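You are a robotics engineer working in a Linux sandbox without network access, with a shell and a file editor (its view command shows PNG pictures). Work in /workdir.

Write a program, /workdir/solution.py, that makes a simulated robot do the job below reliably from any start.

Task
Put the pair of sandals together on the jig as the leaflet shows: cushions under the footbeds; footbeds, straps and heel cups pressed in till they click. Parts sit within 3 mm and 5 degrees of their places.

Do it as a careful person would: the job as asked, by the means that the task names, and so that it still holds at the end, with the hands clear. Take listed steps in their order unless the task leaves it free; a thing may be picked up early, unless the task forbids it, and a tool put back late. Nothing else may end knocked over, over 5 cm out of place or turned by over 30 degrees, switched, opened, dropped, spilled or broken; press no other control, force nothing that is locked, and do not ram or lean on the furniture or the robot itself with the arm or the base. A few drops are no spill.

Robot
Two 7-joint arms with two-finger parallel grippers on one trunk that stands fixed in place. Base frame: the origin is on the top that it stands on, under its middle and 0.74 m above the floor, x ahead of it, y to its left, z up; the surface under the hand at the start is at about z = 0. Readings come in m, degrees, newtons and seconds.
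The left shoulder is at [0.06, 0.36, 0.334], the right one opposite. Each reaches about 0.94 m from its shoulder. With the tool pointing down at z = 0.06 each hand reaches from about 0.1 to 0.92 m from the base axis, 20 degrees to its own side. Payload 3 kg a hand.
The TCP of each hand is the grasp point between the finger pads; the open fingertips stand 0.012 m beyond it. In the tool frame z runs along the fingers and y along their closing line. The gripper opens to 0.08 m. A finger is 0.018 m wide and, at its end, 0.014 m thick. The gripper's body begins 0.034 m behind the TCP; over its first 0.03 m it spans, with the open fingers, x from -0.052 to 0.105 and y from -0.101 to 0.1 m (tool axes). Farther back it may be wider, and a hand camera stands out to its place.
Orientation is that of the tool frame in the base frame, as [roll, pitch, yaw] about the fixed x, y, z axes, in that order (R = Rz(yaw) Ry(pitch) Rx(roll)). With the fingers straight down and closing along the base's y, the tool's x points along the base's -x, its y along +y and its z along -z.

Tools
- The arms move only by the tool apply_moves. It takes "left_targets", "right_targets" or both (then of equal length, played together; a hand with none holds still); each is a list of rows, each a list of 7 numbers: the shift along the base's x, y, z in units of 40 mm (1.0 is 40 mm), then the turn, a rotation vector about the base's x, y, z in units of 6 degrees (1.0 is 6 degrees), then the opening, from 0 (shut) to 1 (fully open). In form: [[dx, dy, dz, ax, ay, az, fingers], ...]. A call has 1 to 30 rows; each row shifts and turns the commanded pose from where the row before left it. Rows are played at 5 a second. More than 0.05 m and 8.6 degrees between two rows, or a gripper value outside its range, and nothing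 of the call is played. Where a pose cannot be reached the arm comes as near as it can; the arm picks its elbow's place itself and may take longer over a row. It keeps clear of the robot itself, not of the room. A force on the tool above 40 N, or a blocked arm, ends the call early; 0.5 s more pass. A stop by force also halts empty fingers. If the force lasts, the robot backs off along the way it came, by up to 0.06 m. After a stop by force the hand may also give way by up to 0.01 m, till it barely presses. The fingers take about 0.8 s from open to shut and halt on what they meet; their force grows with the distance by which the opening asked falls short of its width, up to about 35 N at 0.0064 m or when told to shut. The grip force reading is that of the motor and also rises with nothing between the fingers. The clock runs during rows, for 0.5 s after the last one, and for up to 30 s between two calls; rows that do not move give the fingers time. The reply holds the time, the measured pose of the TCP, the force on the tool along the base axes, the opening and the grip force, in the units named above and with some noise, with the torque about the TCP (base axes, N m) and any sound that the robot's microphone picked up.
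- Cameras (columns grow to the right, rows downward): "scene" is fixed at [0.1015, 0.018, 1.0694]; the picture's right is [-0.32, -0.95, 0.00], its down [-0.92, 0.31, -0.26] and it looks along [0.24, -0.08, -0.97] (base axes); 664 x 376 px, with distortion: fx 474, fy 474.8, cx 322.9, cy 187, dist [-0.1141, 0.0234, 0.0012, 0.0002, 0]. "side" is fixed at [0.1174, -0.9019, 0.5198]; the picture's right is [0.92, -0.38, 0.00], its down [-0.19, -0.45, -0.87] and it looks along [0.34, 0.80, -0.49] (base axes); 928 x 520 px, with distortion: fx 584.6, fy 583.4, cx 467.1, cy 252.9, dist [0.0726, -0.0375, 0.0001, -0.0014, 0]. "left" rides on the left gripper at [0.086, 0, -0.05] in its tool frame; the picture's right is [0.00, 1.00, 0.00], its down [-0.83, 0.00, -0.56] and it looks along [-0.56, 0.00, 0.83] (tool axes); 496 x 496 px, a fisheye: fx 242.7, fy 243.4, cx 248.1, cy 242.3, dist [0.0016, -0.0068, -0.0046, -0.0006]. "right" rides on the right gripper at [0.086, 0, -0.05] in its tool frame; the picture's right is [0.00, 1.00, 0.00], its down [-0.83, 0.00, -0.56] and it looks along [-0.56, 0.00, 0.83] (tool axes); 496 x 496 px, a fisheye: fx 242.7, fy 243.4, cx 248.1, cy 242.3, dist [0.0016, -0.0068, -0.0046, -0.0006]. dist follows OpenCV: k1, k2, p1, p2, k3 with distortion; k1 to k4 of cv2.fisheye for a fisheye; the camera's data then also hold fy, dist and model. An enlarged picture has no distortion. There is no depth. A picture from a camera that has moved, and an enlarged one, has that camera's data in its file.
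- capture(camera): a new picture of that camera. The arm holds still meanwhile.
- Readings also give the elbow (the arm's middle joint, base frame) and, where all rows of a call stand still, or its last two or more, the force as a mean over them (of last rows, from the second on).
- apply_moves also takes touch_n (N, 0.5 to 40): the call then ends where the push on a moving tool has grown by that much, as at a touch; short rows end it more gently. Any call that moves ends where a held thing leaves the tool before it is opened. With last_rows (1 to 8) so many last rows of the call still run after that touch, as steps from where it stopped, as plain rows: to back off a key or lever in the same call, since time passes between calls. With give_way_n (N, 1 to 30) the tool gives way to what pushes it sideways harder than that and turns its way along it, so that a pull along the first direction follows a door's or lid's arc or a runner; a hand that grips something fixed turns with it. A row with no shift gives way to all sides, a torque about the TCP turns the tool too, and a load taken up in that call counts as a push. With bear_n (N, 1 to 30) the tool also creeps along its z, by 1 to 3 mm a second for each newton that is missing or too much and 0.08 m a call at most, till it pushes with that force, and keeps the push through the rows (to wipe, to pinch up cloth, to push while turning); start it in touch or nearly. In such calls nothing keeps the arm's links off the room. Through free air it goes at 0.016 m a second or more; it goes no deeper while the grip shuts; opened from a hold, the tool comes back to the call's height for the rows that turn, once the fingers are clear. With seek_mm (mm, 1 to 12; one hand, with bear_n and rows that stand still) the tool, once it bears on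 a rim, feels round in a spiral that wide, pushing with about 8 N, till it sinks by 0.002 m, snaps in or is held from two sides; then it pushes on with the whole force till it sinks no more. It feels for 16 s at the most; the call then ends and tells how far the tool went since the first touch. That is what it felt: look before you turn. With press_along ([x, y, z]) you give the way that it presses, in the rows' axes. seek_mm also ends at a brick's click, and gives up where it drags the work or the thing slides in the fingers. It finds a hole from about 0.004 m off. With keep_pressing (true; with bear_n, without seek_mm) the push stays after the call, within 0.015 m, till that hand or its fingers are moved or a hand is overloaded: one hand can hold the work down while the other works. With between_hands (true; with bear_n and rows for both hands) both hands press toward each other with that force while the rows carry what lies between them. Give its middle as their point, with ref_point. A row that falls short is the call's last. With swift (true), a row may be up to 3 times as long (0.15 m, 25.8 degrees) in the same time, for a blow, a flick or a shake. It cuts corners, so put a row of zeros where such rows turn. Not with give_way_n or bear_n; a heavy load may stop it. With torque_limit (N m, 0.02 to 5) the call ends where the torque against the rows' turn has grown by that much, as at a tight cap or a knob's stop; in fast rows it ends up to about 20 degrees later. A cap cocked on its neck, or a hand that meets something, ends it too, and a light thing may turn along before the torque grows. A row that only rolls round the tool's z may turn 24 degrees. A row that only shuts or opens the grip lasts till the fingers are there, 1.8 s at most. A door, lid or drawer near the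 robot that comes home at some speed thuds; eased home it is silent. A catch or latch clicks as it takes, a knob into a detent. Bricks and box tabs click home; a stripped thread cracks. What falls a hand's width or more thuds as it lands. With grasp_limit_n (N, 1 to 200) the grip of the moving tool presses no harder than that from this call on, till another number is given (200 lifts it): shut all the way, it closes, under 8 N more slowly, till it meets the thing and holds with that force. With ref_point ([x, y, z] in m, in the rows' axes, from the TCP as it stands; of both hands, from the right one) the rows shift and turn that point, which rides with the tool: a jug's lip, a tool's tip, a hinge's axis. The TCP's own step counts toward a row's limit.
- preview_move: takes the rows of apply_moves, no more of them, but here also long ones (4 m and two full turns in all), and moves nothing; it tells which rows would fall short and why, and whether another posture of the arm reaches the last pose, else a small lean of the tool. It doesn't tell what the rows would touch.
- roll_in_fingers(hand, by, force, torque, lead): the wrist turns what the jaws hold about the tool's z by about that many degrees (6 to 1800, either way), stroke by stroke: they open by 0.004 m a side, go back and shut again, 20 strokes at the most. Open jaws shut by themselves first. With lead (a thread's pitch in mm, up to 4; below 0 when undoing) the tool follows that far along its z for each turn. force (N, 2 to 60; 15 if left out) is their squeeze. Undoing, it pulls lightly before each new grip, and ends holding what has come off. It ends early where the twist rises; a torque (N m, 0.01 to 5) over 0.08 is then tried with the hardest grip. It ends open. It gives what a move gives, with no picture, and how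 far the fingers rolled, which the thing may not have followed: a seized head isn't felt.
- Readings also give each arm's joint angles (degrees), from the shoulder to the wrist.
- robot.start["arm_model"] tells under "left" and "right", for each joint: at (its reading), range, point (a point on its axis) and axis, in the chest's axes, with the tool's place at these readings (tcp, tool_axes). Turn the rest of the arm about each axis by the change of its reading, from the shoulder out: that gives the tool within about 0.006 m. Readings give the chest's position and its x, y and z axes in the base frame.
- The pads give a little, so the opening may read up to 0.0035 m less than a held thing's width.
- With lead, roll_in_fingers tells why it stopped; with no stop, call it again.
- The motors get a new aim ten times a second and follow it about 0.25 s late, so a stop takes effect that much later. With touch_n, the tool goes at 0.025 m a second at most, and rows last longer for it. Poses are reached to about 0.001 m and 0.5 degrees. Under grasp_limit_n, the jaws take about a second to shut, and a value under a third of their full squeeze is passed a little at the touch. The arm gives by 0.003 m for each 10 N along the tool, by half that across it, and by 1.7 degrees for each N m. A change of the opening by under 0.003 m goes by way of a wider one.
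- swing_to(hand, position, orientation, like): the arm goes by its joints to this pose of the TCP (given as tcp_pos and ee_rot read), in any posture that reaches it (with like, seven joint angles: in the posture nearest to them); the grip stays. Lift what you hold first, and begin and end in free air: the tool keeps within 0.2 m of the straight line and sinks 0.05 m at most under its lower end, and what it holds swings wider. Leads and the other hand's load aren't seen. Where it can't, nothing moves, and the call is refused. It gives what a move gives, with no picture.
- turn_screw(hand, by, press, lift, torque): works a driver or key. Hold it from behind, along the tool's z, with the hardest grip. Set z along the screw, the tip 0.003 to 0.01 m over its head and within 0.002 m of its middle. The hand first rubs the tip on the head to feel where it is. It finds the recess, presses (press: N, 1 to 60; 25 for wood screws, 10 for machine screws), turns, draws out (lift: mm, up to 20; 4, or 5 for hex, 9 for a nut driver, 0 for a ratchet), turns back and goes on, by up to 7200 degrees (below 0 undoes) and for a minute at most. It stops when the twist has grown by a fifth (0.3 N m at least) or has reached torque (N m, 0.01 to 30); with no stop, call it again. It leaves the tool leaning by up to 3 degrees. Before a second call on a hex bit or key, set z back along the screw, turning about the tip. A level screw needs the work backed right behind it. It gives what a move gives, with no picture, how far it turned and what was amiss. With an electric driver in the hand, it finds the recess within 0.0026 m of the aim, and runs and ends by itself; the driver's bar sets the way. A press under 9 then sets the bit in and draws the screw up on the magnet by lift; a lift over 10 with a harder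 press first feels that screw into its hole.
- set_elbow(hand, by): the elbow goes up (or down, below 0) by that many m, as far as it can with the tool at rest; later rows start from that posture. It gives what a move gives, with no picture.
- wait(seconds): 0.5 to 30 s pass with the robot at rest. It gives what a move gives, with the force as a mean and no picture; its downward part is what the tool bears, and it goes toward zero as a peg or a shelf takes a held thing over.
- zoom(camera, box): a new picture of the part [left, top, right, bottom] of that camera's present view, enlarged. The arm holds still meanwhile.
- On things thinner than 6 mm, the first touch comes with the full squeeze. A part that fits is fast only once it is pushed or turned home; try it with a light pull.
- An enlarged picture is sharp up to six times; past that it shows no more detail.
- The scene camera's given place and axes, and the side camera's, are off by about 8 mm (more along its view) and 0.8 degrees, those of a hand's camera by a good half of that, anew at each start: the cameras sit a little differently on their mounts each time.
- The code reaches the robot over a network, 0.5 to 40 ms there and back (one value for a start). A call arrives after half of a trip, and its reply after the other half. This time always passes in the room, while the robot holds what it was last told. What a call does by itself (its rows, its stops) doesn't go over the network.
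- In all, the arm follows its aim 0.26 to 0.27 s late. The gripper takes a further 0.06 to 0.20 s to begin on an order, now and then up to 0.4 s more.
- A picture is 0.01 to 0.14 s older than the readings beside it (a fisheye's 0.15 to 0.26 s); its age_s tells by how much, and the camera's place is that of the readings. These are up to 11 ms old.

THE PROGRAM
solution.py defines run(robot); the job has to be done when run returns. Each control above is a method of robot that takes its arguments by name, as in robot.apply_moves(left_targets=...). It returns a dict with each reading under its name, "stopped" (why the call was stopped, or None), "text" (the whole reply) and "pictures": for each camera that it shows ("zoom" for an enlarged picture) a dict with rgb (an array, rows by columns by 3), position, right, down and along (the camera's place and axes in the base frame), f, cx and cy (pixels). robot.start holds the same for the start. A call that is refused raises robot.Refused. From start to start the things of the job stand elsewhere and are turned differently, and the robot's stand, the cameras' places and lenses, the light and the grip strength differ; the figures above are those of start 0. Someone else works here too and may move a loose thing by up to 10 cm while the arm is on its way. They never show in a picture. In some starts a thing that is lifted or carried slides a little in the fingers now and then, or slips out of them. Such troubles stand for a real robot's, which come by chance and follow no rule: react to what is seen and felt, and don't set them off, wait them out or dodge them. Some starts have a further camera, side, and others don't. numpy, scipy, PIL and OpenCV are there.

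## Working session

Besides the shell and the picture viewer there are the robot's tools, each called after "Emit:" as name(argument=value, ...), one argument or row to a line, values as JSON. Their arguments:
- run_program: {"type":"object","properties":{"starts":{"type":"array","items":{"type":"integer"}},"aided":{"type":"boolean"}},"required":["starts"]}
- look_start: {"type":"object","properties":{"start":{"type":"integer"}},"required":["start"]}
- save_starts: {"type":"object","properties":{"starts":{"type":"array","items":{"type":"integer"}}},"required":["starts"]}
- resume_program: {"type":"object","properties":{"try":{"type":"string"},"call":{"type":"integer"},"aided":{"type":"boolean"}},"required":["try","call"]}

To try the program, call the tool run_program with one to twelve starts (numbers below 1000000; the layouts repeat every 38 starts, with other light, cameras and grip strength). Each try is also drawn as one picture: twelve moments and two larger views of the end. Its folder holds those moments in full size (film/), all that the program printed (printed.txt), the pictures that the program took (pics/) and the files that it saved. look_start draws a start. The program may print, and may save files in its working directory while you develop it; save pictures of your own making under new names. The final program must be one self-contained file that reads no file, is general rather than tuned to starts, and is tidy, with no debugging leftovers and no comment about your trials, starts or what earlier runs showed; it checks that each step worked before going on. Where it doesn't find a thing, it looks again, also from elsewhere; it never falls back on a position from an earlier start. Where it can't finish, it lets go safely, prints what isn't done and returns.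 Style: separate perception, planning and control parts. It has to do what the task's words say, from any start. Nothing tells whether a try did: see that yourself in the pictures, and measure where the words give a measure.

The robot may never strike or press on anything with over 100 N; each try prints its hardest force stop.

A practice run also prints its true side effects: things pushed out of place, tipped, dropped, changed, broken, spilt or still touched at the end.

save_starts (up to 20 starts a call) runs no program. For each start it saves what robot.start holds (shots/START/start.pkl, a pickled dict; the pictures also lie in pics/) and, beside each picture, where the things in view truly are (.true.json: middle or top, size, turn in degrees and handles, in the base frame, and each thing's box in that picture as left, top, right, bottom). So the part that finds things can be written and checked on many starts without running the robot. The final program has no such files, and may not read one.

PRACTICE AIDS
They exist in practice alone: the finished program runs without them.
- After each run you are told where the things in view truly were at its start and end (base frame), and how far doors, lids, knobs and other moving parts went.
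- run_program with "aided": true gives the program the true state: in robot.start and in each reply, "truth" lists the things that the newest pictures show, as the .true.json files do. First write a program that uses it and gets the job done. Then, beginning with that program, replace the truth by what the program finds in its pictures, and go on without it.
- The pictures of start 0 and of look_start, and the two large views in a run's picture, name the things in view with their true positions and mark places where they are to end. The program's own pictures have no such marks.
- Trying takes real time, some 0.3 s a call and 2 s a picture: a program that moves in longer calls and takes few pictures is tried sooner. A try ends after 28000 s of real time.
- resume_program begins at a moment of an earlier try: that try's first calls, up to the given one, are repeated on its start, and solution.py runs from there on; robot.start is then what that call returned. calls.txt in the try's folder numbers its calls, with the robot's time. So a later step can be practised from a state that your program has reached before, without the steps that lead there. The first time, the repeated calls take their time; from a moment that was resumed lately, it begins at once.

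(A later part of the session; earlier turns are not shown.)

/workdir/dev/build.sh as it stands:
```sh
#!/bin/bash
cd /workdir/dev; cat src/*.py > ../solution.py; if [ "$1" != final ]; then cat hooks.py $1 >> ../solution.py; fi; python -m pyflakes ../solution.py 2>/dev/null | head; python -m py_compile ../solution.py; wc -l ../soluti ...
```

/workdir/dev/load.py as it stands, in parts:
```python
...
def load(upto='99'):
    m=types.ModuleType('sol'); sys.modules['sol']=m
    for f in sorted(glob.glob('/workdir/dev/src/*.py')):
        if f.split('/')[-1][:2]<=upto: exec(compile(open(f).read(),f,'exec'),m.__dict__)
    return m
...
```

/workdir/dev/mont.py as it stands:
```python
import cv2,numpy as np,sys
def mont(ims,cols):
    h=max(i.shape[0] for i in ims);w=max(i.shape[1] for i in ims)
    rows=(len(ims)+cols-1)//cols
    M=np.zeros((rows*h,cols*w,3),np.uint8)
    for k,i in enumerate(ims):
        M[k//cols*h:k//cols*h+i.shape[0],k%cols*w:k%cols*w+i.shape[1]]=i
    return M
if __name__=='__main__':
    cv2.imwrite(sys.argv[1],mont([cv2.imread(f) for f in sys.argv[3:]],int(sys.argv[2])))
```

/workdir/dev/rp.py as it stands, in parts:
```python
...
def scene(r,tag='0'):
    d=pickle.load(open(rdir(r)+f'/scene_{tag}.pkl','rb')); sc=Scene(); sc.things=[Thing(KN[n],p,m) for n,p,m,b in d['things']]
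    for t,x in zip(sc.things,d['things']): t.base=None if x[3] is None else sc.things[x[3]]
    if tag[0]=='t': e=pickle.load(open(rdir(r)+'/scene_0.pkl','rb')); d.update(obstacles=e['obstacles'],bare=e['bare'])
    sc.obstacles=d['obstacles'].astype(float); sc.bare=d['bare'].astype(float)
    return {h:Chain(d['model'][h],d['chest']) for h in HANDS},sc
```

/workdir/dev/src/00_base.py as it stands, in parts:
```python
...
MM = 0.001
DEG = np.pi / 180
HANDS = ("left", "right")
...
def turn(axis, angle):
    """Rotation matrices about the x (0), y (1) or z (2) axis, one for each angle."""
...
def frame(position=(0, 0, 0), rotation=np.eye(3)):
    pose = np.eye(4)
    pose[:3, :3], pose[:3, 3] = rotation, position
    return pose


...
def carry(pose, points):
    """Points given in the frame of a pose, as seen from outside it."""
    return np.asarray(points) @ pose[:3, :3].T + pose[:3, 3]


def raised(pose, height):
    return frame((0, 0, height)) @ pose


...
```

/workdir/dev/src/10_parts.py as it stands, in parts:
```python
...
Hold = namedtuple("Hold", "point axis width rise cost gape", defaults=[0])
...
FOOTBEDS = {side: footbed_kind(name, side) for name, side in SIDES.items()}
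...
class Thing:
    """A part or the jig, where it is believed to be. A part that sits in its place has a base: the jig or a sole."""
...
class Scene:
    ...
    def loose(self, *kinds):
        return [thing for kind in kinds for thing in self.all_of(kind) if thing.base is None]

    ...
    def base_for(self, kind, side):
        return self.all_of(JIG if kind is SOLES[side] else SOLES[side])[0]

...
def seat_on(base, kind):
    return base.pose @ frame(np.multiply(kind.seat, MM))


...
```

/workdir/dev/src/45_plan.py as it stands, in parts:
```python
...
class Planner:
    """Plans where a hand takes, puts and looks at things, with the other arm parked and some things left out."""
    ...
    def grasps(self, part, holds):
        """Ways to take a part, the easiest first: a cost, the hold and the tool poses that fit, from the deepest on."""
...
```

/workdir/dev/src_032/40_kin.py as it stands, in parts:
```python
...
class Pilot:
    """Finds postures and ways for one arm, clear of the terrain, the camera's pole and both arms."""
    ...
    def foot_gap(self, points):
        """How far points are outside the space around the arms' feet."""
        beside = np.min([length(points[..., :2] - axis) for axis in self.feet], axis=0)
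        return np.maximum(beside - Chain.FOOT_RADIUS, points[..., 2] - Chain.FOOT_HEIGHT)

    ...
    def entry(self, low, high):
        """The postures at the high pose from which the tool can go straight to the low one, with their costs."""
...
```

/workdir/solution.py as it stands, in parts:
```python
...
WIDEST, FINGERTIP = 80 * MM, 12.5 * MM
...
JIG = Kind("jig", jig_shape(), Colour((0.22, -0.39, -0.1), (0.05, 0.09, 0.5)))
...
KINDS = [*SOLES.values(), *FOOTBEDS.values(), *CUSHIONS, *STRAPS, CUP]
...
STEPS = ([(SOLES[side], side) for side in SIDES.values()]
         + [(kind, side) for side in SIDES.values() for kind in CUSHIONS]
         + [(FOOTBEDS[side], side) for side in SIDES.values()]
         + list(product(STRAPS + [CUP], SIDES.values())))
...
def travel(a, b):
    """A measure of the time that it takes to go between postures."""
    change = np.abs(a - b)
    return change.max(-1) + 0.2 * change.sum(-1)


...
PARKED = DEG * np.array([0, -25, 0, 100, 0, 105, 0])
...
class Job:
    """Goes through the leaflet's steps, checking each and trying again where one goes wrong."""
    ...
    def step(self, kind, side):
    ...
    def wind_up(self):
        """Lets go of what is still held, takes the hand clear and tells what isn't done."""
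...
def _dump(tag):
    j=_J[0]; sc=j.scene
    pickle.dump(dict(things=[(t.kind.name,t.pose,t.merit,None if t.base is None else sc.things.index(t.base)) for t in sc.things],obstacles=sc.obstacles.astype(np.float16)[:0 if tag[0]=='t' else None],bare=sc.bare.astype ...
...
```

```bash
cd /workdir/runs/038_start74; grep "found" dev.txt | cut -c1-120; sed -n 340,356p dev.txt | cut -c1-220; sed -n 423,433p dev.txt | cut -c1-220; sed -n 538,547p dev.txt | cut -c1-220; ls; cat ../../dev/inject.py ../../dev/t_plan.py
```

```text
  166.0    found jig [ 0.27 -0.39  0.02] 1.2 lean 0
  166.0    found right footbed [ 0.14 -0.68  0.  ] 1.31 lean 0
  166.0    found heel cushion [ 0.5  -0.72  0.01] 1.22 lean 0
  166.0    found right sole [ 0.33 -0.57  0.01] 1.37 lean 0
  166.0    found ball cushion [ 0.59 -0.65  0.01] 1.19 lean 0
  166.0    found toe strap [ 0.47 -0.61  0.02] 1.33 lean 0
  166.0    found instep strap [ 0.18 -0.55  0.03] 1.25 lean 0
  166.0    found ankle strap [ 0.44 -0.48  0.03] 1.12 lean 0
  166.0    found ankle strap [ 0.49 -0.32  0.03] 1.18 lean 0
  166.0    found heel cup [ 0.43 -0.32  0.03] 1.22 lean 0
  166.0    found left sole [ 0.34 -0.21  0.01] 1.34 lean 0
  166.0    found left footbed [ 0.33 -0.12  0.  ] 1.27 lean 0
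  166.0    found heel cushion [ 0.09 -0.21  0.  ] 1.2 lean 0
  166.0    found instep strap [ 0.47 -0.11  0.03] 1.27 lean 0
  166.0    found ball cushion [ 0.16 -0.05  0.  ] 1.22 lean 0
  166.0    found toe strap [ 0.53 -0.01  0.02] 1.29 lean 0
  166.0    found heel cup [ 0.39 -0.65  0.03] 1.25 lean 0
  542.0 pick right left footbed at [ 0.33 -0.12  0.  ] lean 0 hold [-64   0   5] w44 tilt 48 cost 15.0 lift 0.050
  545.2     swing   [0.5049, -0.2035, 0.2777] F [0.3, 0.6, 0.6] op 0.0504   [48. 34.  6. 79. -5. 68.  8.]
  547.8     swing   [0.439, 0.3603, 0.6274] F [-0.2, -0.4, -0.6] op 0.0504   [ -0. -25.   0. 100.   0. 105.  -0.]
  549.2     swing   [0.5006, -0.3308, 0.4822] F [-0.1, 0.2, -0.8] op 0.0497   [  7. -17.   8. 117. -27.  90.  -4.]
  551.8     swing   [0.2611, -0.1172, 0.0659] F [-0.4, 0.5, -0.2] op 0.0497   [  37.    7.   27.  166. -108.   48.  -11.]
  552.8     apply 1x [0. 0. 0.] f58  [0.2612, -0.1174, 0.066] F [0.1, -0.4, 0.6] op 0.0577   
  553.8   #81 track left footbed e0.90 c0.99 s1.00 d [-0.2  0.3 -0.   0.   0.   0. ] TRUE-err [-0.5  0.5  0.5] yaw 0.0 tilt 0.0/0 
  555.7     apply 6x [ -0.    0.  -29.4] f58 {'touch_n': 6} [0.2615, -0.1171, 0.0376] F [-0.5, 1.4, 0.0] op 0.0577   
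  556.7   #82 track left footbed e0.90 c0.99 s1.00 d [-0.1 -0.1 -0.1  0.   0.   0. ] TRUE-err [-0.6  0.4  0.3] yaw 0.0 tilt 0.0/0 
  558.2     apply 5x [ -0.3  -0.3 -21.3] f58 {'touch_n': 6} [0.2611, -0.1181, 0.016] F [-0.3, 0.1, 0.5] op 0.0577   
  559.0     apply 1x [0.1 0.7 0.4] f58 {'touch_n': 8} [0.2617, -0.1172, 0.0164] F [0.2, 0.4, 0.5] op 0.0577   
  559.7     apply 1x [-0.5 -0.2  0. ] f58 {'touch_n': 8} [0.2615, -0.1173, 0.0162] F [0.3, 0.0, -0.1] op 0.0577   
  561.4     apply 1x [0. 0. 0.] f0  [0.2609, -0.1173, 0.0163] F [-0.4, 0.4, 0.0] op 0.0   
  562.8     apply 1x [0. 0. 0.] f58  [0.2609, -0.1173, 0.0162] F [-0.7, -0.4, -0.3] op 0.0585   
  563.7     apply 2x [ 0.   0.  49.8] f58  [0.2615, -0.1177, 0.0653] F [0.0, 0.7, 0.2] op 0.0585   
  563.7 SETBACK in pick : the left footbed isn't between the fingers as it should be [  37.    7.   27.  166. -109.   48.  -10.]
  563.7 search_near [ 0.33 -0.12  0.  ] ['left footbed']
  747.3 pick right left footbed at [ 0.46 -0.16  0.  ] lean 0 hold [-64   0   5] w44 tilt 48 cost 20.6 lift 0.066
  767.9     swing   [0.4006, -0.1355, 0.0823] F [0.0, 0.8, 0.2] op 0.0797   [  15.   13.   29.  152. -100.   49.  -23.]
  769.0     apply 1x [0. 0. 0.] f58  [0.4005, -0.1356, 0.0823] F [0.3, 0.5, 0.6] op 0.0581   
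  770.0   #94 track left footbed e0.88 c0.99 s1.00 d [0.2 0.2 0.7 0.  0.  0.1] TRUE-err [0.3 0.6 0.4] yaw 0.2 tilt 0.0/0 
  772.7     apply 10x [  0.4   0.3 -45.1] f58 {'touch_n': 6} [0.4004, -0.1357, 0.0361] F [0.7, 0.3, -0.6] op 0.0581   
  773.7   #95 track left footbed e0.89 c0.99 s1.00 d [ 0.  -0.3  0.1 -0.  -0.  -0. ] TRUE-err [0.3 0.3 0.6] yaw 0.1 tilt 0.0/0 
  775.1     apply 4x [  0.4   0.1 -19. ] f58 {'touch_n': 6} [0.4012, -0.1359, 0.0174] F [0.6, -0.2, -0.2] op 0.0581   
  776.8     apply 1x [0. 0. 0.] f0  [0.3972, -0.133, 0.0217] F [-0.9, 0.7, 1.8] op 0.0002 row 1 (right hand): the force on the tool passed its limit at 40 N (the readings are from after the stop)  
  778.5     apply 1x [0. 0. 0.] f58  [0.3972, -0.133, 0.0216] F [-0.4, 0.1, 0.0] op 0.0581   
  779.7     apply 3x [ 0.   0.  60.7] f58  [0.3978, -0.1339, 0.0815] F [-0.3, -0.4, -0.2] op 0.0581   
  779.7 SETBACK in pick : the left footbed isn't between the fingers as it should be [  15.   13.   29.  153. -101.   49.  -23.]
  954.0 set_down 
  954.0   #124 measure_load left footbed e0.92 c0.96 s0.99 d [-0.  -0.1 -0.1 -0.1  0.  -0.1] TRUE-err [-0.1 -0.7  0.3] yaw 0.3 tilt 0.6/0 
  956.5     swing   [0.4655, -0.5408, 0.2032] F [0.0, -0.6, 0.0] op 0.0419   [-29.  -6.   3. 147.  15.  39. -47.]
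  959.1     swing   [0.31, -0.0919, 0.0642] F [0.7, 0.4, 0.4] op 0.0419   [ 40.   9.   6. 161.  -0.  10. -74.]
  960.1   #125 measure_load left footbed e0.91 c0.94 s0.98 d [-0.2  0.1 -0.3  0.2  0.1 -0.2] TRUE-err [ 0.4  0.1 -0.4] yaw -0.2 tilt 0.4/1 
  962.3     apply 8x [ -0.6   0.  -37.9] f0 {'touch_n': 6} [0.3092, -0.0918, 0.0265] F [-0.4, 0.9, -0.7] op 0.0419   
  964.0     apply 5x [  0.7  -0.2 -14. ] f0 {'touch_n': 4} [0.3094, -0.092, 0.0146] F [0.3, 0.4, 0.2] op 0.0419 row 5 (right hand): the force on the tool passed its limit at 40 N (the readings are from after the stop)  
  965.0     apply 1x [0. 0. 0.] f56  [0.3094, -0.092, 0.0144] F [0.5, 0.5, -0.7] op 0.056   
  966.1     apply 3x [ 0.  0. 50.] f56  [0.3099, -0.0916, 0.0643] F [0.0, 0.9, -0.2] op 0.056   
  967.1   #126 track left footbed e0.90 c0.98 s1.00 d [-0.3 -0.5 -0.   0.   0.   0.2] TRUE-err [ 0.7 -0.4 -0. ] yaw 0.2 tilt 0.0/0 
calls.txt
dev.txt
film
film.png
fits
fits.pkl
pics
printed.txt
scene_0.pkl
scene_end.pkl
scene_t1021.pkl
scene_t1048.pkl
scene_t166.pkl
scene_t207.pkl
scene_t245.pkl
scene_t285.pkl
scene_t321.pkl
scene_t353.pkl
scene_t391.pkl
scene_t429.pkl
scene_t486.pkl
scene_t542.pkl
scene_t586.pkl
scene_t636.pkl
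scene_t692.pkl
scene_t747.pkl
scene_t802.pkl
scene_t849.pkl
scene_t886.pkl
scene_t914.pkl
scene_t941.pkl
scene_t967.pkl
scene_t994.pkl
solution.py
views.pkl

def run(robot):
    import pickle
    global _START
    d=pickle.load(open('/workdir/runs/032_start27/scene_t589.pkl','rb')); e=pickle.load(open('/workdir/runs/032_start27/scene_0.pkl','rb'))
    st=pickle.load(open('/workdir/shots/27/start.pkl','rb'))
    robot.start.setdefault('arm_model',d['model']); robot.start['pictures']={h:robot.capture(camera=h)['pictures'][h] for h in HANDS}
    _START=robot.start
    job=Job(robot); _J[0]=job; sc=job.scene; KN={k.name:k for k in [JIG]+KINDS}
    sc.things=[Thing(KN[n],p,m) for n,p,m,b in d['things']]
    for t,x in zip(sc.things,d['things']): t.base=None if x[3] is None else sc.things[x[3]]
    sc.obstacles=e['obstacles'].astype(float); sc.bare=e['bare'].astype(float)
    for h,a in job.mover.arms.items(): a.eye.correction,a.eye.cast=d['eyes'][h]
    job.mover.arm=arm=job.mover.arms['right']; arm.fingers=0
    base=sc.base_for(STRAPS[1],1); part=sc.loose(STRAPS[1])[0]; part.pose=seat_on(base,part.kind); part.base=base
    arm.grip(.065); arm.move(raised(arm.tool,.07)); job.clicks=1
    print('new',job.new_clicks); job.make_fast(base); print(job.mover.body.latched,job.doubts)
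    for kind,side in STEPS[-4:]:
        job.step(kind,side); job.clicks+=1; job.make_fast(sc.base_for(kind,side))
    job.done=STEPS; job.wind_up()
from rp import *
import time,sys
def scene_for(s):
    st=pickle.load(open(f'/workdir/shots/{s}/start.pkl','rb'))
    chains={h:Chain(st['arm_model'][h],st['chest position']) for h in HANDS}
    sc=Scene(); 
    for t in truth(s):
        k=tkind(t['name']); p=tpose(t)
        if t['tilt']>5: p=frame((*t['centre'][:2],0),turn(2,t['yaw']*DEG))@rests(k)[1]
        sc.things.append(Thing(k,p))
    j=sc.all_of(JIG)[0].middle
    an=[t.middle[0] for t in sc.all_of(STRAPS[2])]
    x0=max(.535,max(an)+.04) if s!=25 else .5
    P=lattice(np.arange(x0,x0+.15,.003),j[1]+np.arange(-.21,.21,.003)); W=lattice([.76],np.arange(-1,.7,.003),[1.])
    sc.obstacles=np.r_[np.c_[P,(P[:,0]-x0)*1.73],W,lattice(np.arange(-.05,.08,.003),np.arange(-.04,.04,.003),[.1])]
    sc.bare=lattice(np.arange(.1,.66,.005),j[1]+np.arange(-.42,.42,.005),[0])
    return chains,sc
def desc(t):
    i=[h.point is t.hold.point and h.width==t.hold.width for h in t.part.kind.holds].index(True)
    return f"{t.hand[0]}{i or ''}{'~%d'%t.hold.gape if t.hold.gape else ''}{'/%d'%round(180-lean(t.pick.tool)/DEG) if t.pick.tool[2,2]>-.999 else ''}:{t.cost:.0f}"
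def fetch(chains,sc,part,seat):
    o=[]
    for _ in range(6):
        P=Planner(chains,sc,part); t=P.to_seat(part,seat,())
        if t: return ''.join(o)+desc(t)
        t=P.relay(part,()) or P.clearance(part,())
        if not t: break
        b=Planner(chains,sc,t.part).berth(t.hand,t.part.kind,t.hold,in_fingers(t.pick.tool,t.part,t.hold),[carry(t.goal,t.part.kind.shape.middle)*(1,1,0)],t.pick.postures)
        o.append(f"[{'' if t.part is part else t.part.kind.name+' '}{desc(t)}>{b.rest[0,3]:.2f},{b.rest[1,3]:.2f} L{lean(b.pose)/DEG:.0f}/{lean(b.rest)/DEG:.0f} T{180-lean(b.stop.tool)/DEG:.0f}]"); t.part.pose=b.rest
    return ''.join(o)+f'NONE[{part.kind.name} {part.middle[:2]}]'
if __name__=='__main__':
  for s in sys.argv[1:]:
    chains,sc=scene(s) if '_' in s else scene_for(int(s)); t0=time.time(); o=[]
    for kind,side in STEPS:
        base=sc.base_for(kind,side); seat=seat_on(base,kind); parts=sc.loose(kind)
        if not parts: o.append('.'); continue
        part=max(parts,key=lambda p:p.middle[1]); o.append(fetch(chains,sc,part,seat))
        part.pose=seat; part.base=base
    print(s,' '.join(o),round(time.time()-t0),flush=True)
```

View /workdir/runs/038_start74/film.png

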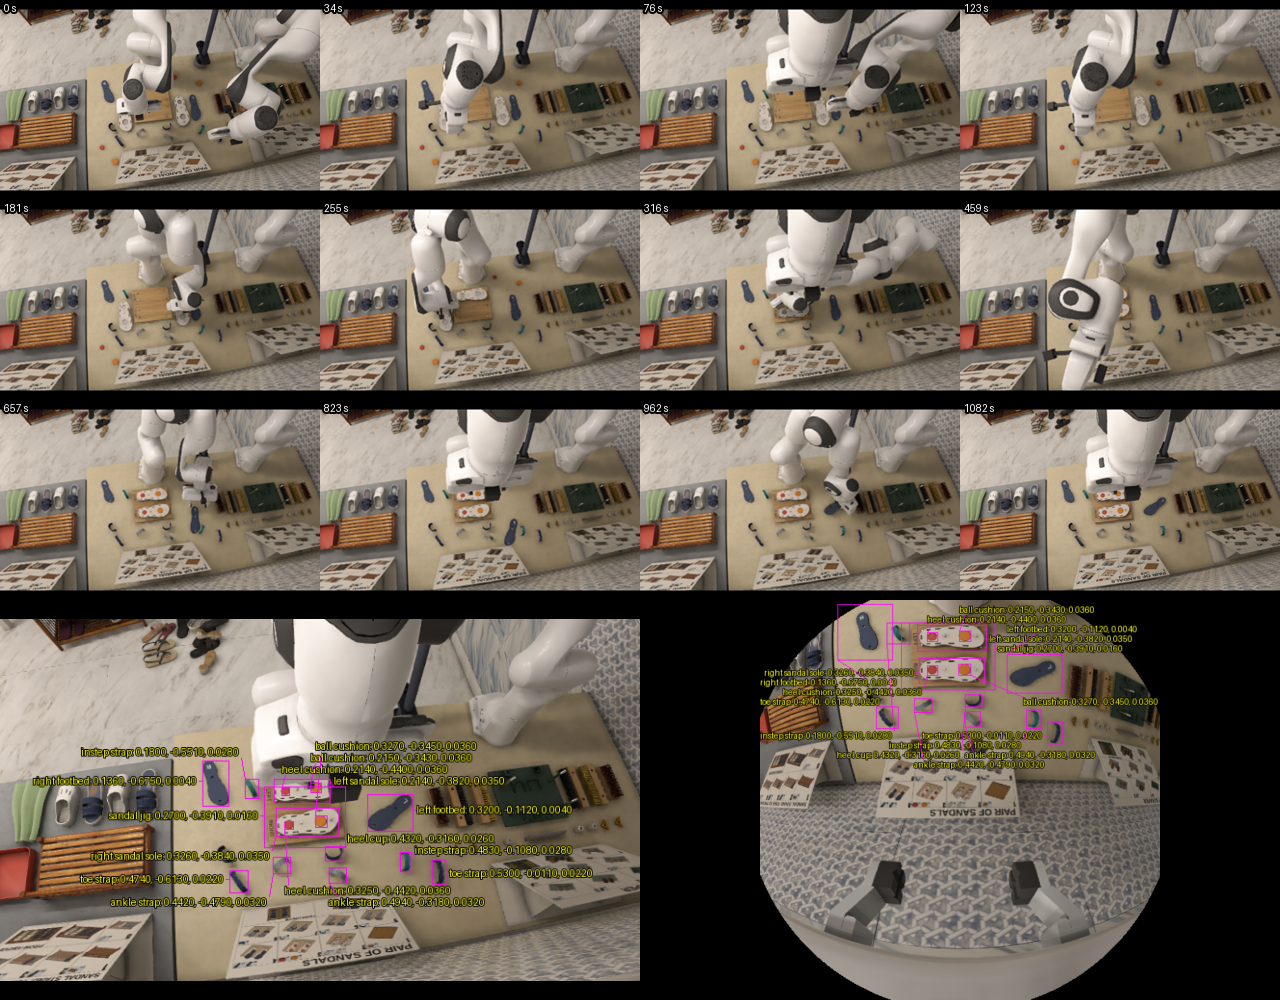

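```bash
cd /workdir/dev; cat grasplog.py; python - <<'E'
import glob,re,collections
C=collections.defaultdict(list)
for f in sorted(glob.glob('/workdir/runs/0[23]*/dev.txt')):
    L=open(f).read().split('\n')
    for i,l in enumerate(L):
        m=re.search(r' pick (\w+) (.*footbed) at .* hold \[(.*?)\] w(\d+) tilt (\d+)',l)
        if m:
            res='ok'; z=None
            for k in L[i+1:]:
                if ' f0 ' in k and z is None:
                    z=re.search(r'\[[-\d.]+, [-\d.]+, ([-\d.]+)\] F.* op ([\d.-]+)',k).groups()
                if ' pick ' in k and 'SETBACK' not in k or ' step ' in k: break
                if 'SETBACK' in k: res=k.split(':')[1][:45]; break
            C[(m[3].split()[0],int(m[5]))].append((res,z) if res!='ok' or int(m[5])>30 else 'ok')
for k in sorted(C): print(k,C[k].count('ok'),[x for x in C[k] if x!='ok'])
E
```

```text
from rp import *
import re,sys
for d in sorted(sum((glob.glob(f'/workdir/runs/{a}*_start*') for a in sys.argv[2:]),[])):
    r=d.split('/')[-1]; F=fits(r); V=Views(r).D; last=None; L=open(d+'/dev.txt').read().split('\n')
    for i,l in enumerate(L):
        if ' pick ' in l: pk=l
        m=re.search(r'#(\d+) track',l)
        if m: last=int(m[1])
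        m=re.search(r'apply 1x \[0. 0. 0.\] f0  \[(.*?)\] F (\[.*?\]) op ([\d.]+)',l)
        if m and last and sys.argv[1] in F[last]['kind']:
            f=F[last]; k=KN[f['kind']]; tool=V[f['views'][0]-1]['tool'].copy()
            tool[:3,3]=eval(re.search(r'(\[[-\d., ]*\]) F',L[i-1])[1])
            p=carry(inverse(tool)@f['out'][0],k.shape.middle)/MM; up=tool[2,:3]
            if up[2]<-.96 or length(p)>50: continue
            tips=carry(tool,finger_skin(.028)); n=len(tips)//2
            nxt=next((x for x in L[i+1:] if 'SETBACK' in x or ' pick ' in x or 'END' in x),'')
            print(r,k.name,'mid in tool',p.round(1),'tilt',round(np.degrees(np.arctan2(up[0],-up[2]))),'roll',round(np.degrees(np.arcsin(up[1])),1),'tips',(np.array([tips[:n,2].min(),tips[n:,2].min()])/MM).round(1),'op',m[3],nxt[8:75] if 'SETB' in nxt else 'ok')
('-21.', 0) 55 [(' the left footbed slipped out of the fingers ', ('0.0142', '0.042')), (' the right footbed slipped out of the fingers', ('0.0149', '0.0421')), (' the right footbed slipped out of the fingers', ('0.0136', '0.0425')), (' the right footbed slipped out of the fingers', ('0.0138', '0.0425')), (" the left footbed isn't where it was [  59.  ", None), (" the left footbed isn't where it was [  21.  ", None), (' the left footbed slipped out of the fingers ', ('0.0142', '0.0419')), (' the left footbed slipped out of the fingers ', ('0.0139', '0.0425')), (" the right footbed doesn't go into its place ", ('0.0136', '0.0426')), (' the left footbed slipped out of the fingers ', ('0.0136', '0.0422'))]
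('-21.', 14) 8 []
('-21.', 16) 1 []
('-21.', 23) 3 [(" the right footbed doesn't go into its place ", ('0.0157', '0.0419'))]
('-21.', 28) 4 []
('-21.', 32) 0 [('ok', ('0.0168', '0.041'))]
('-21.', 40) 0 [('ok', ('0.0165', '0.0413'))]
('-64', 48) 0 [(" the left footbed isn't between the fingers a", ('0.0163', '0.0')), (" the left footbed isn't between the fingers a", ('0.0176', '0.0')), (" the left footbed isn't between the fingers a", ('0.0175', '0.0001')), (" the left footbed isn't between the fingers a", ('0.0191', '0.0')), (" the left footbed isn't between the fingers a", ('0.0217', '0.0002'))]
('42', 0) 11 [(' the left footbed slipped out of the fingers ', ('0.0137', '0.0613'))]
('42', 14) 1 [(" the right footbed can't be made out in the f", ('0.0145', '0.0657'))]
('42', 23) 1 [(' the right footbed slipped out of the fingers', ('0.0162', '0.0608'))]
```

```bash
cd /workdir/dev; sed -n '/^class Terrain/,$p' src/40_kin.py
```

```text
class Terrain:
    """A height map of all that a hand has to keep clear of."""
    CELL = 2 * MM
    CORNER = np.array([-0.3, -1.15])
    SIZE = np.array([650, 1150])

    def __init__(self, points):
        self.height = np.zeros(self.SIZE, np.float32)
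        np.maximum.at(self.height, self.cells(points), points[:, 2])
        self._grown = {}

    @classmethod
    def cells(cls, points):
        index = np.clip(((points[..., :2] - cls.CORNER) / cls.CELL).astype(int), 0, cls.SIZE - 1)
        return index[..., 0], index[..., 1]

    def grown(self, margin):
        if margin not in self._grown:
            cells = round(margin / self.CELL)
            square = round(0.45 * cells)
            height = cv2.dilate(self.height, np.ones((2 * square + 1,) * 2, np.uint8))
            cross = cv2.getStructuringElement(cv2.MORPH_CROSS, (3, 3))
            self._grown[margin] = cv2.dilate(height, cross, iterations=cells - square)
        return self._grown[margin]

    def headroom(self, points, margin):
        """How far each point is above the highest thing within a margin around it."""
        return points[..., 2] - self.grown(margin)[self.cells(points)]


class Chain:
    """The kinematics of one arm, and balls that cover its links."""
    UPPER, BEND, FORE, WRIST, HAND = 0.316, 0.0825, 0.384, 0.088, 0.207
    LINKS = ((2, (0, 0, 0)), (1, (0, 0, 0)), (2, (0, 0, UPPER)), (1, (BEND, 0, 0)), (2, (-BEND, 0, FORE)),
             (1, (0, 0, 0)), (2, (-WRIST, 0, HAND)))
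    # Each ball: the joint that carries it, its place in that joint's frame and its radius, in mm.
    BALLS = np.array([
        (1, 0, 77, 0, 65), (1, 0, -77, 0, 65), (1, 0, 0, 0, 62), (1, 0, 0, 110, 60), (1, 0, 0, 210, 60),
        (3, 0, 50, 0, 62), (3, 0, -50, 0, 62), (3, -82, 0, 90, 60), (3, -82, 0, 180, 58),
        (4, 0, 75, -100, 35), (4, 0, -75, -100, 35), (4, 0, 75, 0, 52), (4, 0, -75, 0, 52), (5, 0, 0, 0, 50),
        (6, 0, 0, -240, 52), (6, 0, 0, -185, 46), (6, 0, 0, -130, 46), (6, 0, -62, -128, 27),
        (6, 0, 66, -70, 40), (6, 0, -66, -70, 40), (6, -12, 0, -68, 42), (6, 88, 0, -65, 24),
        (6, 0, 35, -15, 14), (6, 0, -35, -15, 14)])
    RADII = BALLS[:, 4] * MM
    SHOULDER, BEYOND_SHOULDER, BEYOND_ELBOW = slice(0, 3), slice(5, 17), slice(9, None)
    COLUMN = MM * np.array([(0, 0, -90, 57), (0, 0, -150, 57)])
    # The robot keeps its arms out of upright cylinders around their feet.
    FOOT_RADIUS, FOOT_HEIGHT = 0.1, 0.164

    def __init__(self, model, chest):
        self.shoulder = np.add(model["point"][0], chest)
        sense = np.sign(model["axis"][0][2])
        self.signs = np.array([sense, 1, sense, 1, sense, 1, sense])
        self.limits = np.sort(np.radians(model["range"]) * self.signs[:, None], axis=1)
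        self.column = self.COLUMN + np.append(self.shoulder, 0)
        self.foot = self.shoulder[:2] + MM * np.array([(1, -7 * np.sign(self.shoulder[1])), (-80, 0)])

    def joints(self, postures):
        """The places and the axes of all joints' frames; the last one is the tool's."""
        postures = np.atleast_2d(postures)
        places, axes = [], []
        place, rotation = np.tile(self.shoulder, (len(postures), 1)), np.eye(3)
        for (axis, offset), angle in zip(self.LINKS, postures.T):
            place, rotation = place + rotation @ np.array(offset, float), rotation @ turn(axis, angle)
            places.append(place)
            axes.append(rotation)
        return np.stack(places, 1), np.stack(axes, 1)

    def tool(self, posture):
        places, axes = self.joints(posture)
        return frame(places[0, -1], axes[0, -1])

    def balls(self, postures):
        places, axes = self.joints(postures)
        joint = self.BALLS[:, 0]
        return places[:, joint] + np.einsum("nkij,kj->nki", axes[:, joint], self.BALLS[:, 1:4] * MM)

    def postures(self, tool):
        """All postures that give a tool pose, in closed form for each of many angles of the last joint."""
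        q7 = np.arange(*self.limits[6], 3 * DEG)
        hand = tool[:3, :3] @ turn(2, -q7)
        wrist = carry(tool, (0, 0, -self.HAND)) + self.WRIST * hand[:, :, 0]
        back = np.einsum("nji,nj->ni", hand, self.shoulder - wrist)
        upper, fore = np.hypot(self.BEND, self.UPPER), np.hypot(self.BEND, self.FORE)
        found = []
        with np.errstate(invalid="ignore", divide="ignore"):
            q4 = (np.arctan(self.BEND / self.UPPER) + np.arctan(self.BEND / self.FORE)
                  + np.arccos((dot(back, back) - upper ** 2 - fore ** 2) / (2 * upper * fore)))
            folded = -(np.array([-self.BEND, 0, self.FORE]) + turn(1, -q4) @ np.array([self.BEND, 0, self.UPPER]))
            for wrist_side, shoulder_side in product((1, -1), repeat=2):
                q6 = (wrist_side * np.arccos(folded[:, 2] / np.hypot(back[:, 0], back[:, 2]))
                      - np.arctan2(back[:, 0], back[:, 2]))
                rolled = np.einsum("nij,nj->ni", turn(1, q6), back)
                q5 = np.arctan2(0, folded[:, 0]) - np.arctan2(rolled[:, 1], rolled[:, 0])
                arm = hand @ turn(1, -q6) @ turn(2, -q5) @ turn(1, -q4)
                q1 = np.arctan2(shoulder_side * arm[:, 1, 2], shoulder_side * arm[:, 0, 2])
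                q2 = shoulder_side * np.arccos(arm[:, 2, 2].clip(-1, 1))
                q3 = np.arctan2(shoulder_side * arm[:, 2, 1], -shoulder_side * arm[:, 2, 0])
                q5, q6 = (np.array([q5, q6]) + np.pi) % (2 * np.pi) - np.pi
                found.append(np.c_[q1, q2, q3, q4, q5, q6, q7])
            found = np.concatenate(found)
            return found[(self.slack(found) > 2 * DEG).all(1)]

    def slack(self, postures):
        """How far each joint is from the nearer of its ends."""
        return np.minimum(postures - self.limits[:, 0], self.limits[:, 1] - postures)


def gap(centres, radii, other_centres, other_radii):
    """The least distance between two sets of balls, for each of many arrangements."""
    apart = length(centres[..., :, None, :] - other_centres[..., None, :, :])
    return (apart - radii[:, None] - other_radii).min((-1, -2))


def travel(a, b):
    """A measure of the time that it takes to go between postures."""
    change = np.abs(a - b)
    return change.max(-1) + 0.2 * change.sum(-1)


class Pilot:
    """Finds postures and ways for one arm, clear of the terrain, the camera's pole and both arms."""
    POLE = np.array([(0, 0, height, 0.045) for height in np.arange(0.03, 1.1, 0.06)])
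    HAND_SKIN = np.concatenate([box_skin(*box, 0.02) for box in np.unique(
        np.concatenate([hand_boxes(share * WIDEST) for share in (0, 0.5, 1)]), axis=0)])

    def __init__(self, chain, terrain, other_chain, other_posture):
        self.chain, self.terrain = chain, terrain
        other_arm = np.c_[other_chain.balls(other_posture)[0], Chain.RADII + 0.05]
        other_arm[Chain.SHOULDER, 3] -= 0.035
        self.fixtures = np.concatenate([self.POLE, other_chain.column, other_arm])
        self.feet = np.concatenate([chain.foot, other_chain.foot])

    def foot_gap(self, points):
        """How far points are outside the space around the arms' feet."""
        beside = np.min([length(points[..., :2] - axis) for axis in self.feet], axis=0)
        return np.maximum(beside - Chain.FOOT_RADIUS, points[..., 2] - Chain.FOOT_HEIGHT)

    def body_gap(self, postures, margin=0.006):
        """The least distance from the robot's own body and from the terrain."""
        balls, radii, column = self.chain.balls(postures), Chain.RADII, self.chain.column
        near, far, links = Chain.SHOULDER, Chain.BEYOND_ELBOW, Chain.BEYOND_SHOULDER
        return np.min([gap(balls[:, far], radii[far], balls[:, near], radii[near]) - 0.01,
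                       (self.foot_gap(balls[:, links]) - radii[links]).min(1) + 0.01,
                       gap(balls[:, far], radii[far], column[:, :3], column[:, 3]),
                       gap(balls[:, 5:], radii[5:], self.fixtures[:, :3], self.fixtures[:, 3]),
                       (self.terrain.headroom(balls[:, links], 0.054 + 2 * margin) - radii[links]).min(1) + 0.01], axis=0)

    def rated_postures(self, tool):
        """The usable postures for a tool pose, and how awkward each is."""
        postures = self.chain.postures(tool)
        if not len(postures):
            return postures, np.zeros(0)
        elbow = self.chain.joints(postures)[0][:, 3, 2]
        cost = ((4 / (self.chain.slack(postures) / DEG + 1)).sum(1) + 5 * (elbow.max() - elbow)
                + np.abs(postures) @ (0, 0, 0.12, 0, 0.3, 0, 0) + 3 * (postures[:, 5] < 0))
        best = np.argsort(cost)[:90]
        room = self.body_gap(postures[best])
        usable = room > 0.012
        return postures[best][usable], cost[best][usable] + 2 * np.clip(1 - room[usable] / 0.05, 0, 1) ** 2

    def entry(self, low, high):
        """The postures at the high pose from which the tool can go straight to the low one, with their costs."""
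        shift, _ = difference(low, high)
        steps = max(1, round(length(shift) / 0.04))
        postures, cost = self.rated_postures(low)
        for step in range(1, steps + 1):
            if not len(postures):
                break
            above, above_cost = self.rated_postures(frame(shift * step / steps) @ low)
            jump = (np.abs(above[:, None] - postures) * (0.4, 1, 0.4, 1, 1, 1, 1)).max(-1)
            cost = np.where(jump < 22 * DEG, np.maximum(above_cost[:, None], cost), np.inf).min(1) + 0.05 * above_cost
            postures, cost = above[np.isfinite(cost)], cost[np.isfinite(cost)]
        free = self.spare_room(postures, self.HAND_SKIN, 0.006).min(1) > 0 if len(postures) else []
        return postures[free], cost[free]

    def spare_room(self, postures, skin, margin):
        """For each posture, by how much the hand and the arm have more room than they need."""
        places, axes = self.chain.joints(postures)
        points = skin @ axes[:, -1].transpose(0, 2, 1) + places[:, -1:]
        return np.c_[self.terrain.headroom(points, margin).min(1) - margin, self.body_gap(postures, margin) - 0.008,
                     self.foot_gap(points[:, :len(self.HAND_SKIN)]).min(1)]

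    def leg_is_clear(self, start, end, skin, margin, cramped=False):
        """Whether a swing is safe; a cramped one may start with too little room as long as it loses no more."""
        postures = np.linspace(start, end, int(np.abs(end - start) @ (22, 26, 14, 20, 8, 10, 4)) + 3)
        tcp = self.chain.joints(postures)[0][:, -1]
        straight = np.linspace(tcp[0], tcp[-1], len(tcp))
        if length(tcp - straight).max() > 0.15 or tcp[:, 2].min() < straight[:, 2].min() - 0.035:
            return False
        room = self.spare_room(postures, skin, margin)
        return (room[1:] > cramped * np.minimum(np.maximum.accumulate(room)[:-1] - 2 * MM, 0)).all()

    def waypoints(self, start, end, random):
        """Postures through which a way may lead: above both ends, between them and scattered around."""
        found = []
        for posture in (start, end):
            tool = self.chain.tool(posture)
            outward = unit((tool[:3, 3] - self.chain.shoulder) * (1, 1, 0))
            for up, out in ((0.03, 0), (0.06, 0), (0.12, 0), (0.02, 0.06), (0.06, -0.08)):
                options = self.chain.postures(frame(out * outward) @ raised(tool, up))
                if len(options):
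                    found.append(options[travel(options, posture).argmin()])
        lift = DEG * np.array([0, -10, 0, -14, 0, 0, 0])
        found += [start + share * (end - start) + up * lift for share in (0.25, 0.5, 0.75) for up in (0, 0.5, 1, 2)]
        found += [start + random.random() * (end - start) + random.uniform(0, 3) * lift + random.normal(0, 0.3, 7)
                  for _ in range(30)]
        return np.clip(found, self.chain.limits[:, 0] + 5 * DEG, self.chain.limits[:, 1] - 5 * DEG)

    def way(self, start, end, load, random, direct=True):
        """The postures to swing through, with the points of a load given in the tool frame; None if there is no way."""
        skin = np.concatenate([self.HAND_SKIN, load])
        if direct and self.leg_is_clear(start, end, skin, 0.018):
            return [end]
        for margin, cramped in ((0.018, False), (0.012, False), (0.006, False), (0.006, True)):
            nodes = self.waypoints(start, end, random)
            nodes = np.vstack([start, end, nodes[self.spare_room(nodes, skin, margin).min(1) > 0]])
            tcp = self.chain.joints(nodes)[0][:, -1]
            costs = travel(nodes[:, None], nodes) + (8 if len(load) else 1) * length(tcp[:, None] - tcp) + 0.4
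            costs[0, 1] *= direct
            checked = set()
            while len(checked) < 250:
                before = dijkstra(costs, indices=0, return_predecessors=True)[1]
                if before[1] < 0:
                    break
                route = [1]
                while route[0]:
                    route.insert(0, before[route[0]])
                legs = list(zip(route, route[1:]))
                for a, b in set(legs) - checked:
                    checked.add((a, b))
                    costs[a, b] *= self.leg_is_clear(nodes[a], nodes[b], skin, margin, cramped)
                if all(costs[leg] for leg in legs):
                    return list(nodes[route[1:]])
        return None
```

```bash
cd /workdir/dev; cat rp.py | head -40; cat > t36.py <<'E'
from rp import *
chains,sc=scene('038_start74','t542')
part=sc.loose(FOOTBEDS[-1])[0]; base=sc.base_for(part.kind,-1); seat=seat_on(base,part.kind)
P=Planner(chains,sc,part); goal=Thing(part.kind,seat)
print(seat[:3,3],chains['right'].foot)
for x,w in ((-64,44),(-57,45),(-50,45.5),(-44,45),(-21,42),(42,61),(50,60)):
  hold=Hold((x,0,5),Y,w,9,0); o=[]
  for cost,h,tools in P.grasps(goal,[hold]): pass
  for tilt in np.arange(-58,59,4)*DEG:
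    for sg in (1,-1):
      axis=sg*seat[:3,1]; down=-Z
      R=np.transpose([np.cross(axis,down),axis,down])@turn(1,tilt)
      rise=min(11.6/np.cos(tilt),9/abs(np.sin(tilt)+1e-9))-.3
      tool=frame(carry(seat,np.multiply(hold.point,MM))+rise*MM*Z,R)
      fg=P.foot_gap(carry(tool,Pilot.HAND_SKIN)).min()
      if fg>-8*MM: o.append(f"{tilt/DEG:.0f}/{sg}:{fg/MM:.0f}"+''.join(h[0] for h in HANDS if len(P.pilots[h].entry(tool,raised(tool,.05))[0])))
  print(x,o)
E
timeout 300 python t36.py
```

```text
from data import *
from mont import mont
import glob
def stream(f):
    out=[]
    with open(f,'rb') as h:
        try:
            while 1: out.append(pickle.load(h))
        except EOFError: return out
def rdir(r): return sorted(glob.glob(f'/workdir/runs/{r}' if '_' in str(r) else f'/workdir/runs/*_start{r}'))[-1]
class Views:
    def __init__(s,r): s.D=stream(rdir(r)+'/views.pkl')
    def __len__(s): return len(s.D)
    def __getitem__(s,no):
        d=dict(s.D[no-1]); v=View.__new__(View); v.__dict__.update(d); v.rgb=cv2.imdecode(d['jpg'],1)[...,::-1].copy(); v.eye=Eye(); v.eye.correction=d['corr']; v.eye.cast=d['cast']; return v
def fits(r): return [None]+stream(rdir(r)+'/fits.pkl')
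def scene(r,tag='0'):
    d=pickle.load(open(rdir(r)+f'/scene_{tag}.pkl','rb')); sc=Scene(); sc.things=[Thing(KN[n],p,m) for n,p,m,b in d['things']]
    for t,x in zip(sc.things,d['things']): t.base=None if x[3] is None else sc.things[x[3]]
    if tag[0]=='t': e=pickle.load(open(rdir(r)+'/scene_0.pkl','rb')); d.update(obstacles=e['obstacles'],bare=e['bare'])
    sc.obstacles=d['obstacles'].astype(float); sc.bare=d['bare'].astype(float)
    return {h:Chain(d['model'][h],d['chest']) for h in HANDS},sc
[ 0.214 -0.382  0.041] [[ 0.061 -0.353]
 [-0.02  -0.36 ]]
-64 ['-58/1:20', '-54/1:18', '-50/1:16', '-46/1:13r', '-42/1:11', '-38/1:9', '-34/1:6', '-30/1:2', '-26/1:-1', '-22/1:-5', '22/-1:-5', '26/-1:-1', '30/-1:2', '34/-1:6', '38/-1:9', '42/-1:11', '46/-1:13r', '50/-1:16r', '54/-1:18r', '58/-1:20r']
-57 ['-58/1:14', '-54/1:12', '-50/1:10', '-46/1:7', '-42/1:5', '-38/1:3', '-34/1:-0', '-30/1:-4', '-26/1:-7', '26/-1:-7', '30/-1:-4', '34/-1:-0', '38/-1:3', '42/-1:5', '46/-1:7', '50/-1:10r', '54/-1:12r', '58/-1:14r']
-50 ['-58/1:8', '-54/1:6', '-50/1:4r', '-46/1:1', '-42/1:-1', '-38/1:-3', '-34/1:-6', '34/-1:-6', '38/-1:-3', '42/-1:-1', '46/-1:1', '50/-1:4r', '54/-1:6r', '58/-1:8r']
-44 ['-58/1:3', '-54/1:1', '-50/1:-2', '-46/1:-4', '-42/1:-6', '42/-1:-6', '46/-1:-4', '50/-1:-2', '54/-1:1r', '58/-1:3r']
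-21 []
42 []
50 []
```

```bash
cd /workdir/dev; cat > mkinject.py <<'E'
"""usage: mkinject.py RUN TAG STEPINDEX [LASTSTEP]  -> builds solution.py that resumes; prints the call number"""
import sys,re,os
run,tag,first=sys.argv[1:4]; last=sys.argv[4] if len(sys.argv)>4 else 'None'
open('inject.py','w').write(f'''
def _resume(robot):
    d=pickle.load(open('/workdir/runs/{run}/scene_{tag}.pkl','rb')); e=pickle.load(open('/workdir/runs/{run}/scene_0.pkl','rb'))
    robot.start.setdefault('arm_model',d['model']); robot.start['pictures']={{h:robot.capture(camera=h)['pictures'][h] for h in HANDS}}
    job=Job(robot); sc=job.scene; KN={{k.name:k for k in [JIG]+KINDS}}
    sc.things=[Thing(KN[n],p,m) for n,p,m,b in d['things']]
    for t,x in zip(sc.things,d['things']): t.base=None if x[3] is None else sc.things[x[3]]
    sc.obstacles=e['obstacles'].astype(float); sc.bare=e['bare'].astype(float); _dump('0')
    for h,a in job.mover.arms.items(): a.eye.correction,a.eye.cast=d['eyes'][h]; a.fingers=float(np.clip(a.opening/WIDEST,0,1))
    job.mover.arm=max(job.mover.arms.values(),key=lambda a:travel(a.posture,PARKED))
    job.done=STEPS[:{first}]
    try:
        for kind,side in STEPS[{first}:{last}]:
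            job.step(kind,side); job.done.append((kind,side))
    except Setback as s: print('Giving up',s)
    job.wind_up()
_run=_resume
''')
os.system('./build.sh inject.py')
t=int(tag[1:])
for l in open(f'/workdir/runs/{run}/calls.txt'):
    m=re.search(r'([\d.]+) s',l)
    if m and t-2<float(m[1])<t+2: print(l[:110].rstrip())
E
head -5 ../runs/038_start74/calls.txt | cut -c1-200; cat ed.py
```

```text
1 2.1 s swing_to
2 4.7 s swing_to
3 6.6 s swing_to
4 7.6 s wait
5 7.6 s capture
def ed(f,*pairs):
    p='/workdir/dev/src/'+f if not f.startswith('/') else f; s=open(p).read()
    for a,b in zip(pairs[::2],pairs[1::2]):
        assert s.count(a)==1,(s.count(a),a); s=s.replace(a,b)
    open(p,'w').write(s)
def between(f,a,b,new):
    p='/workdir/dev/src/'+f; s=open(p).read(); i=s.index(a); j=s.index(b,i+1) if b else len(s)
    open(p,'w').write(s[:i]+new+s[j:])
```

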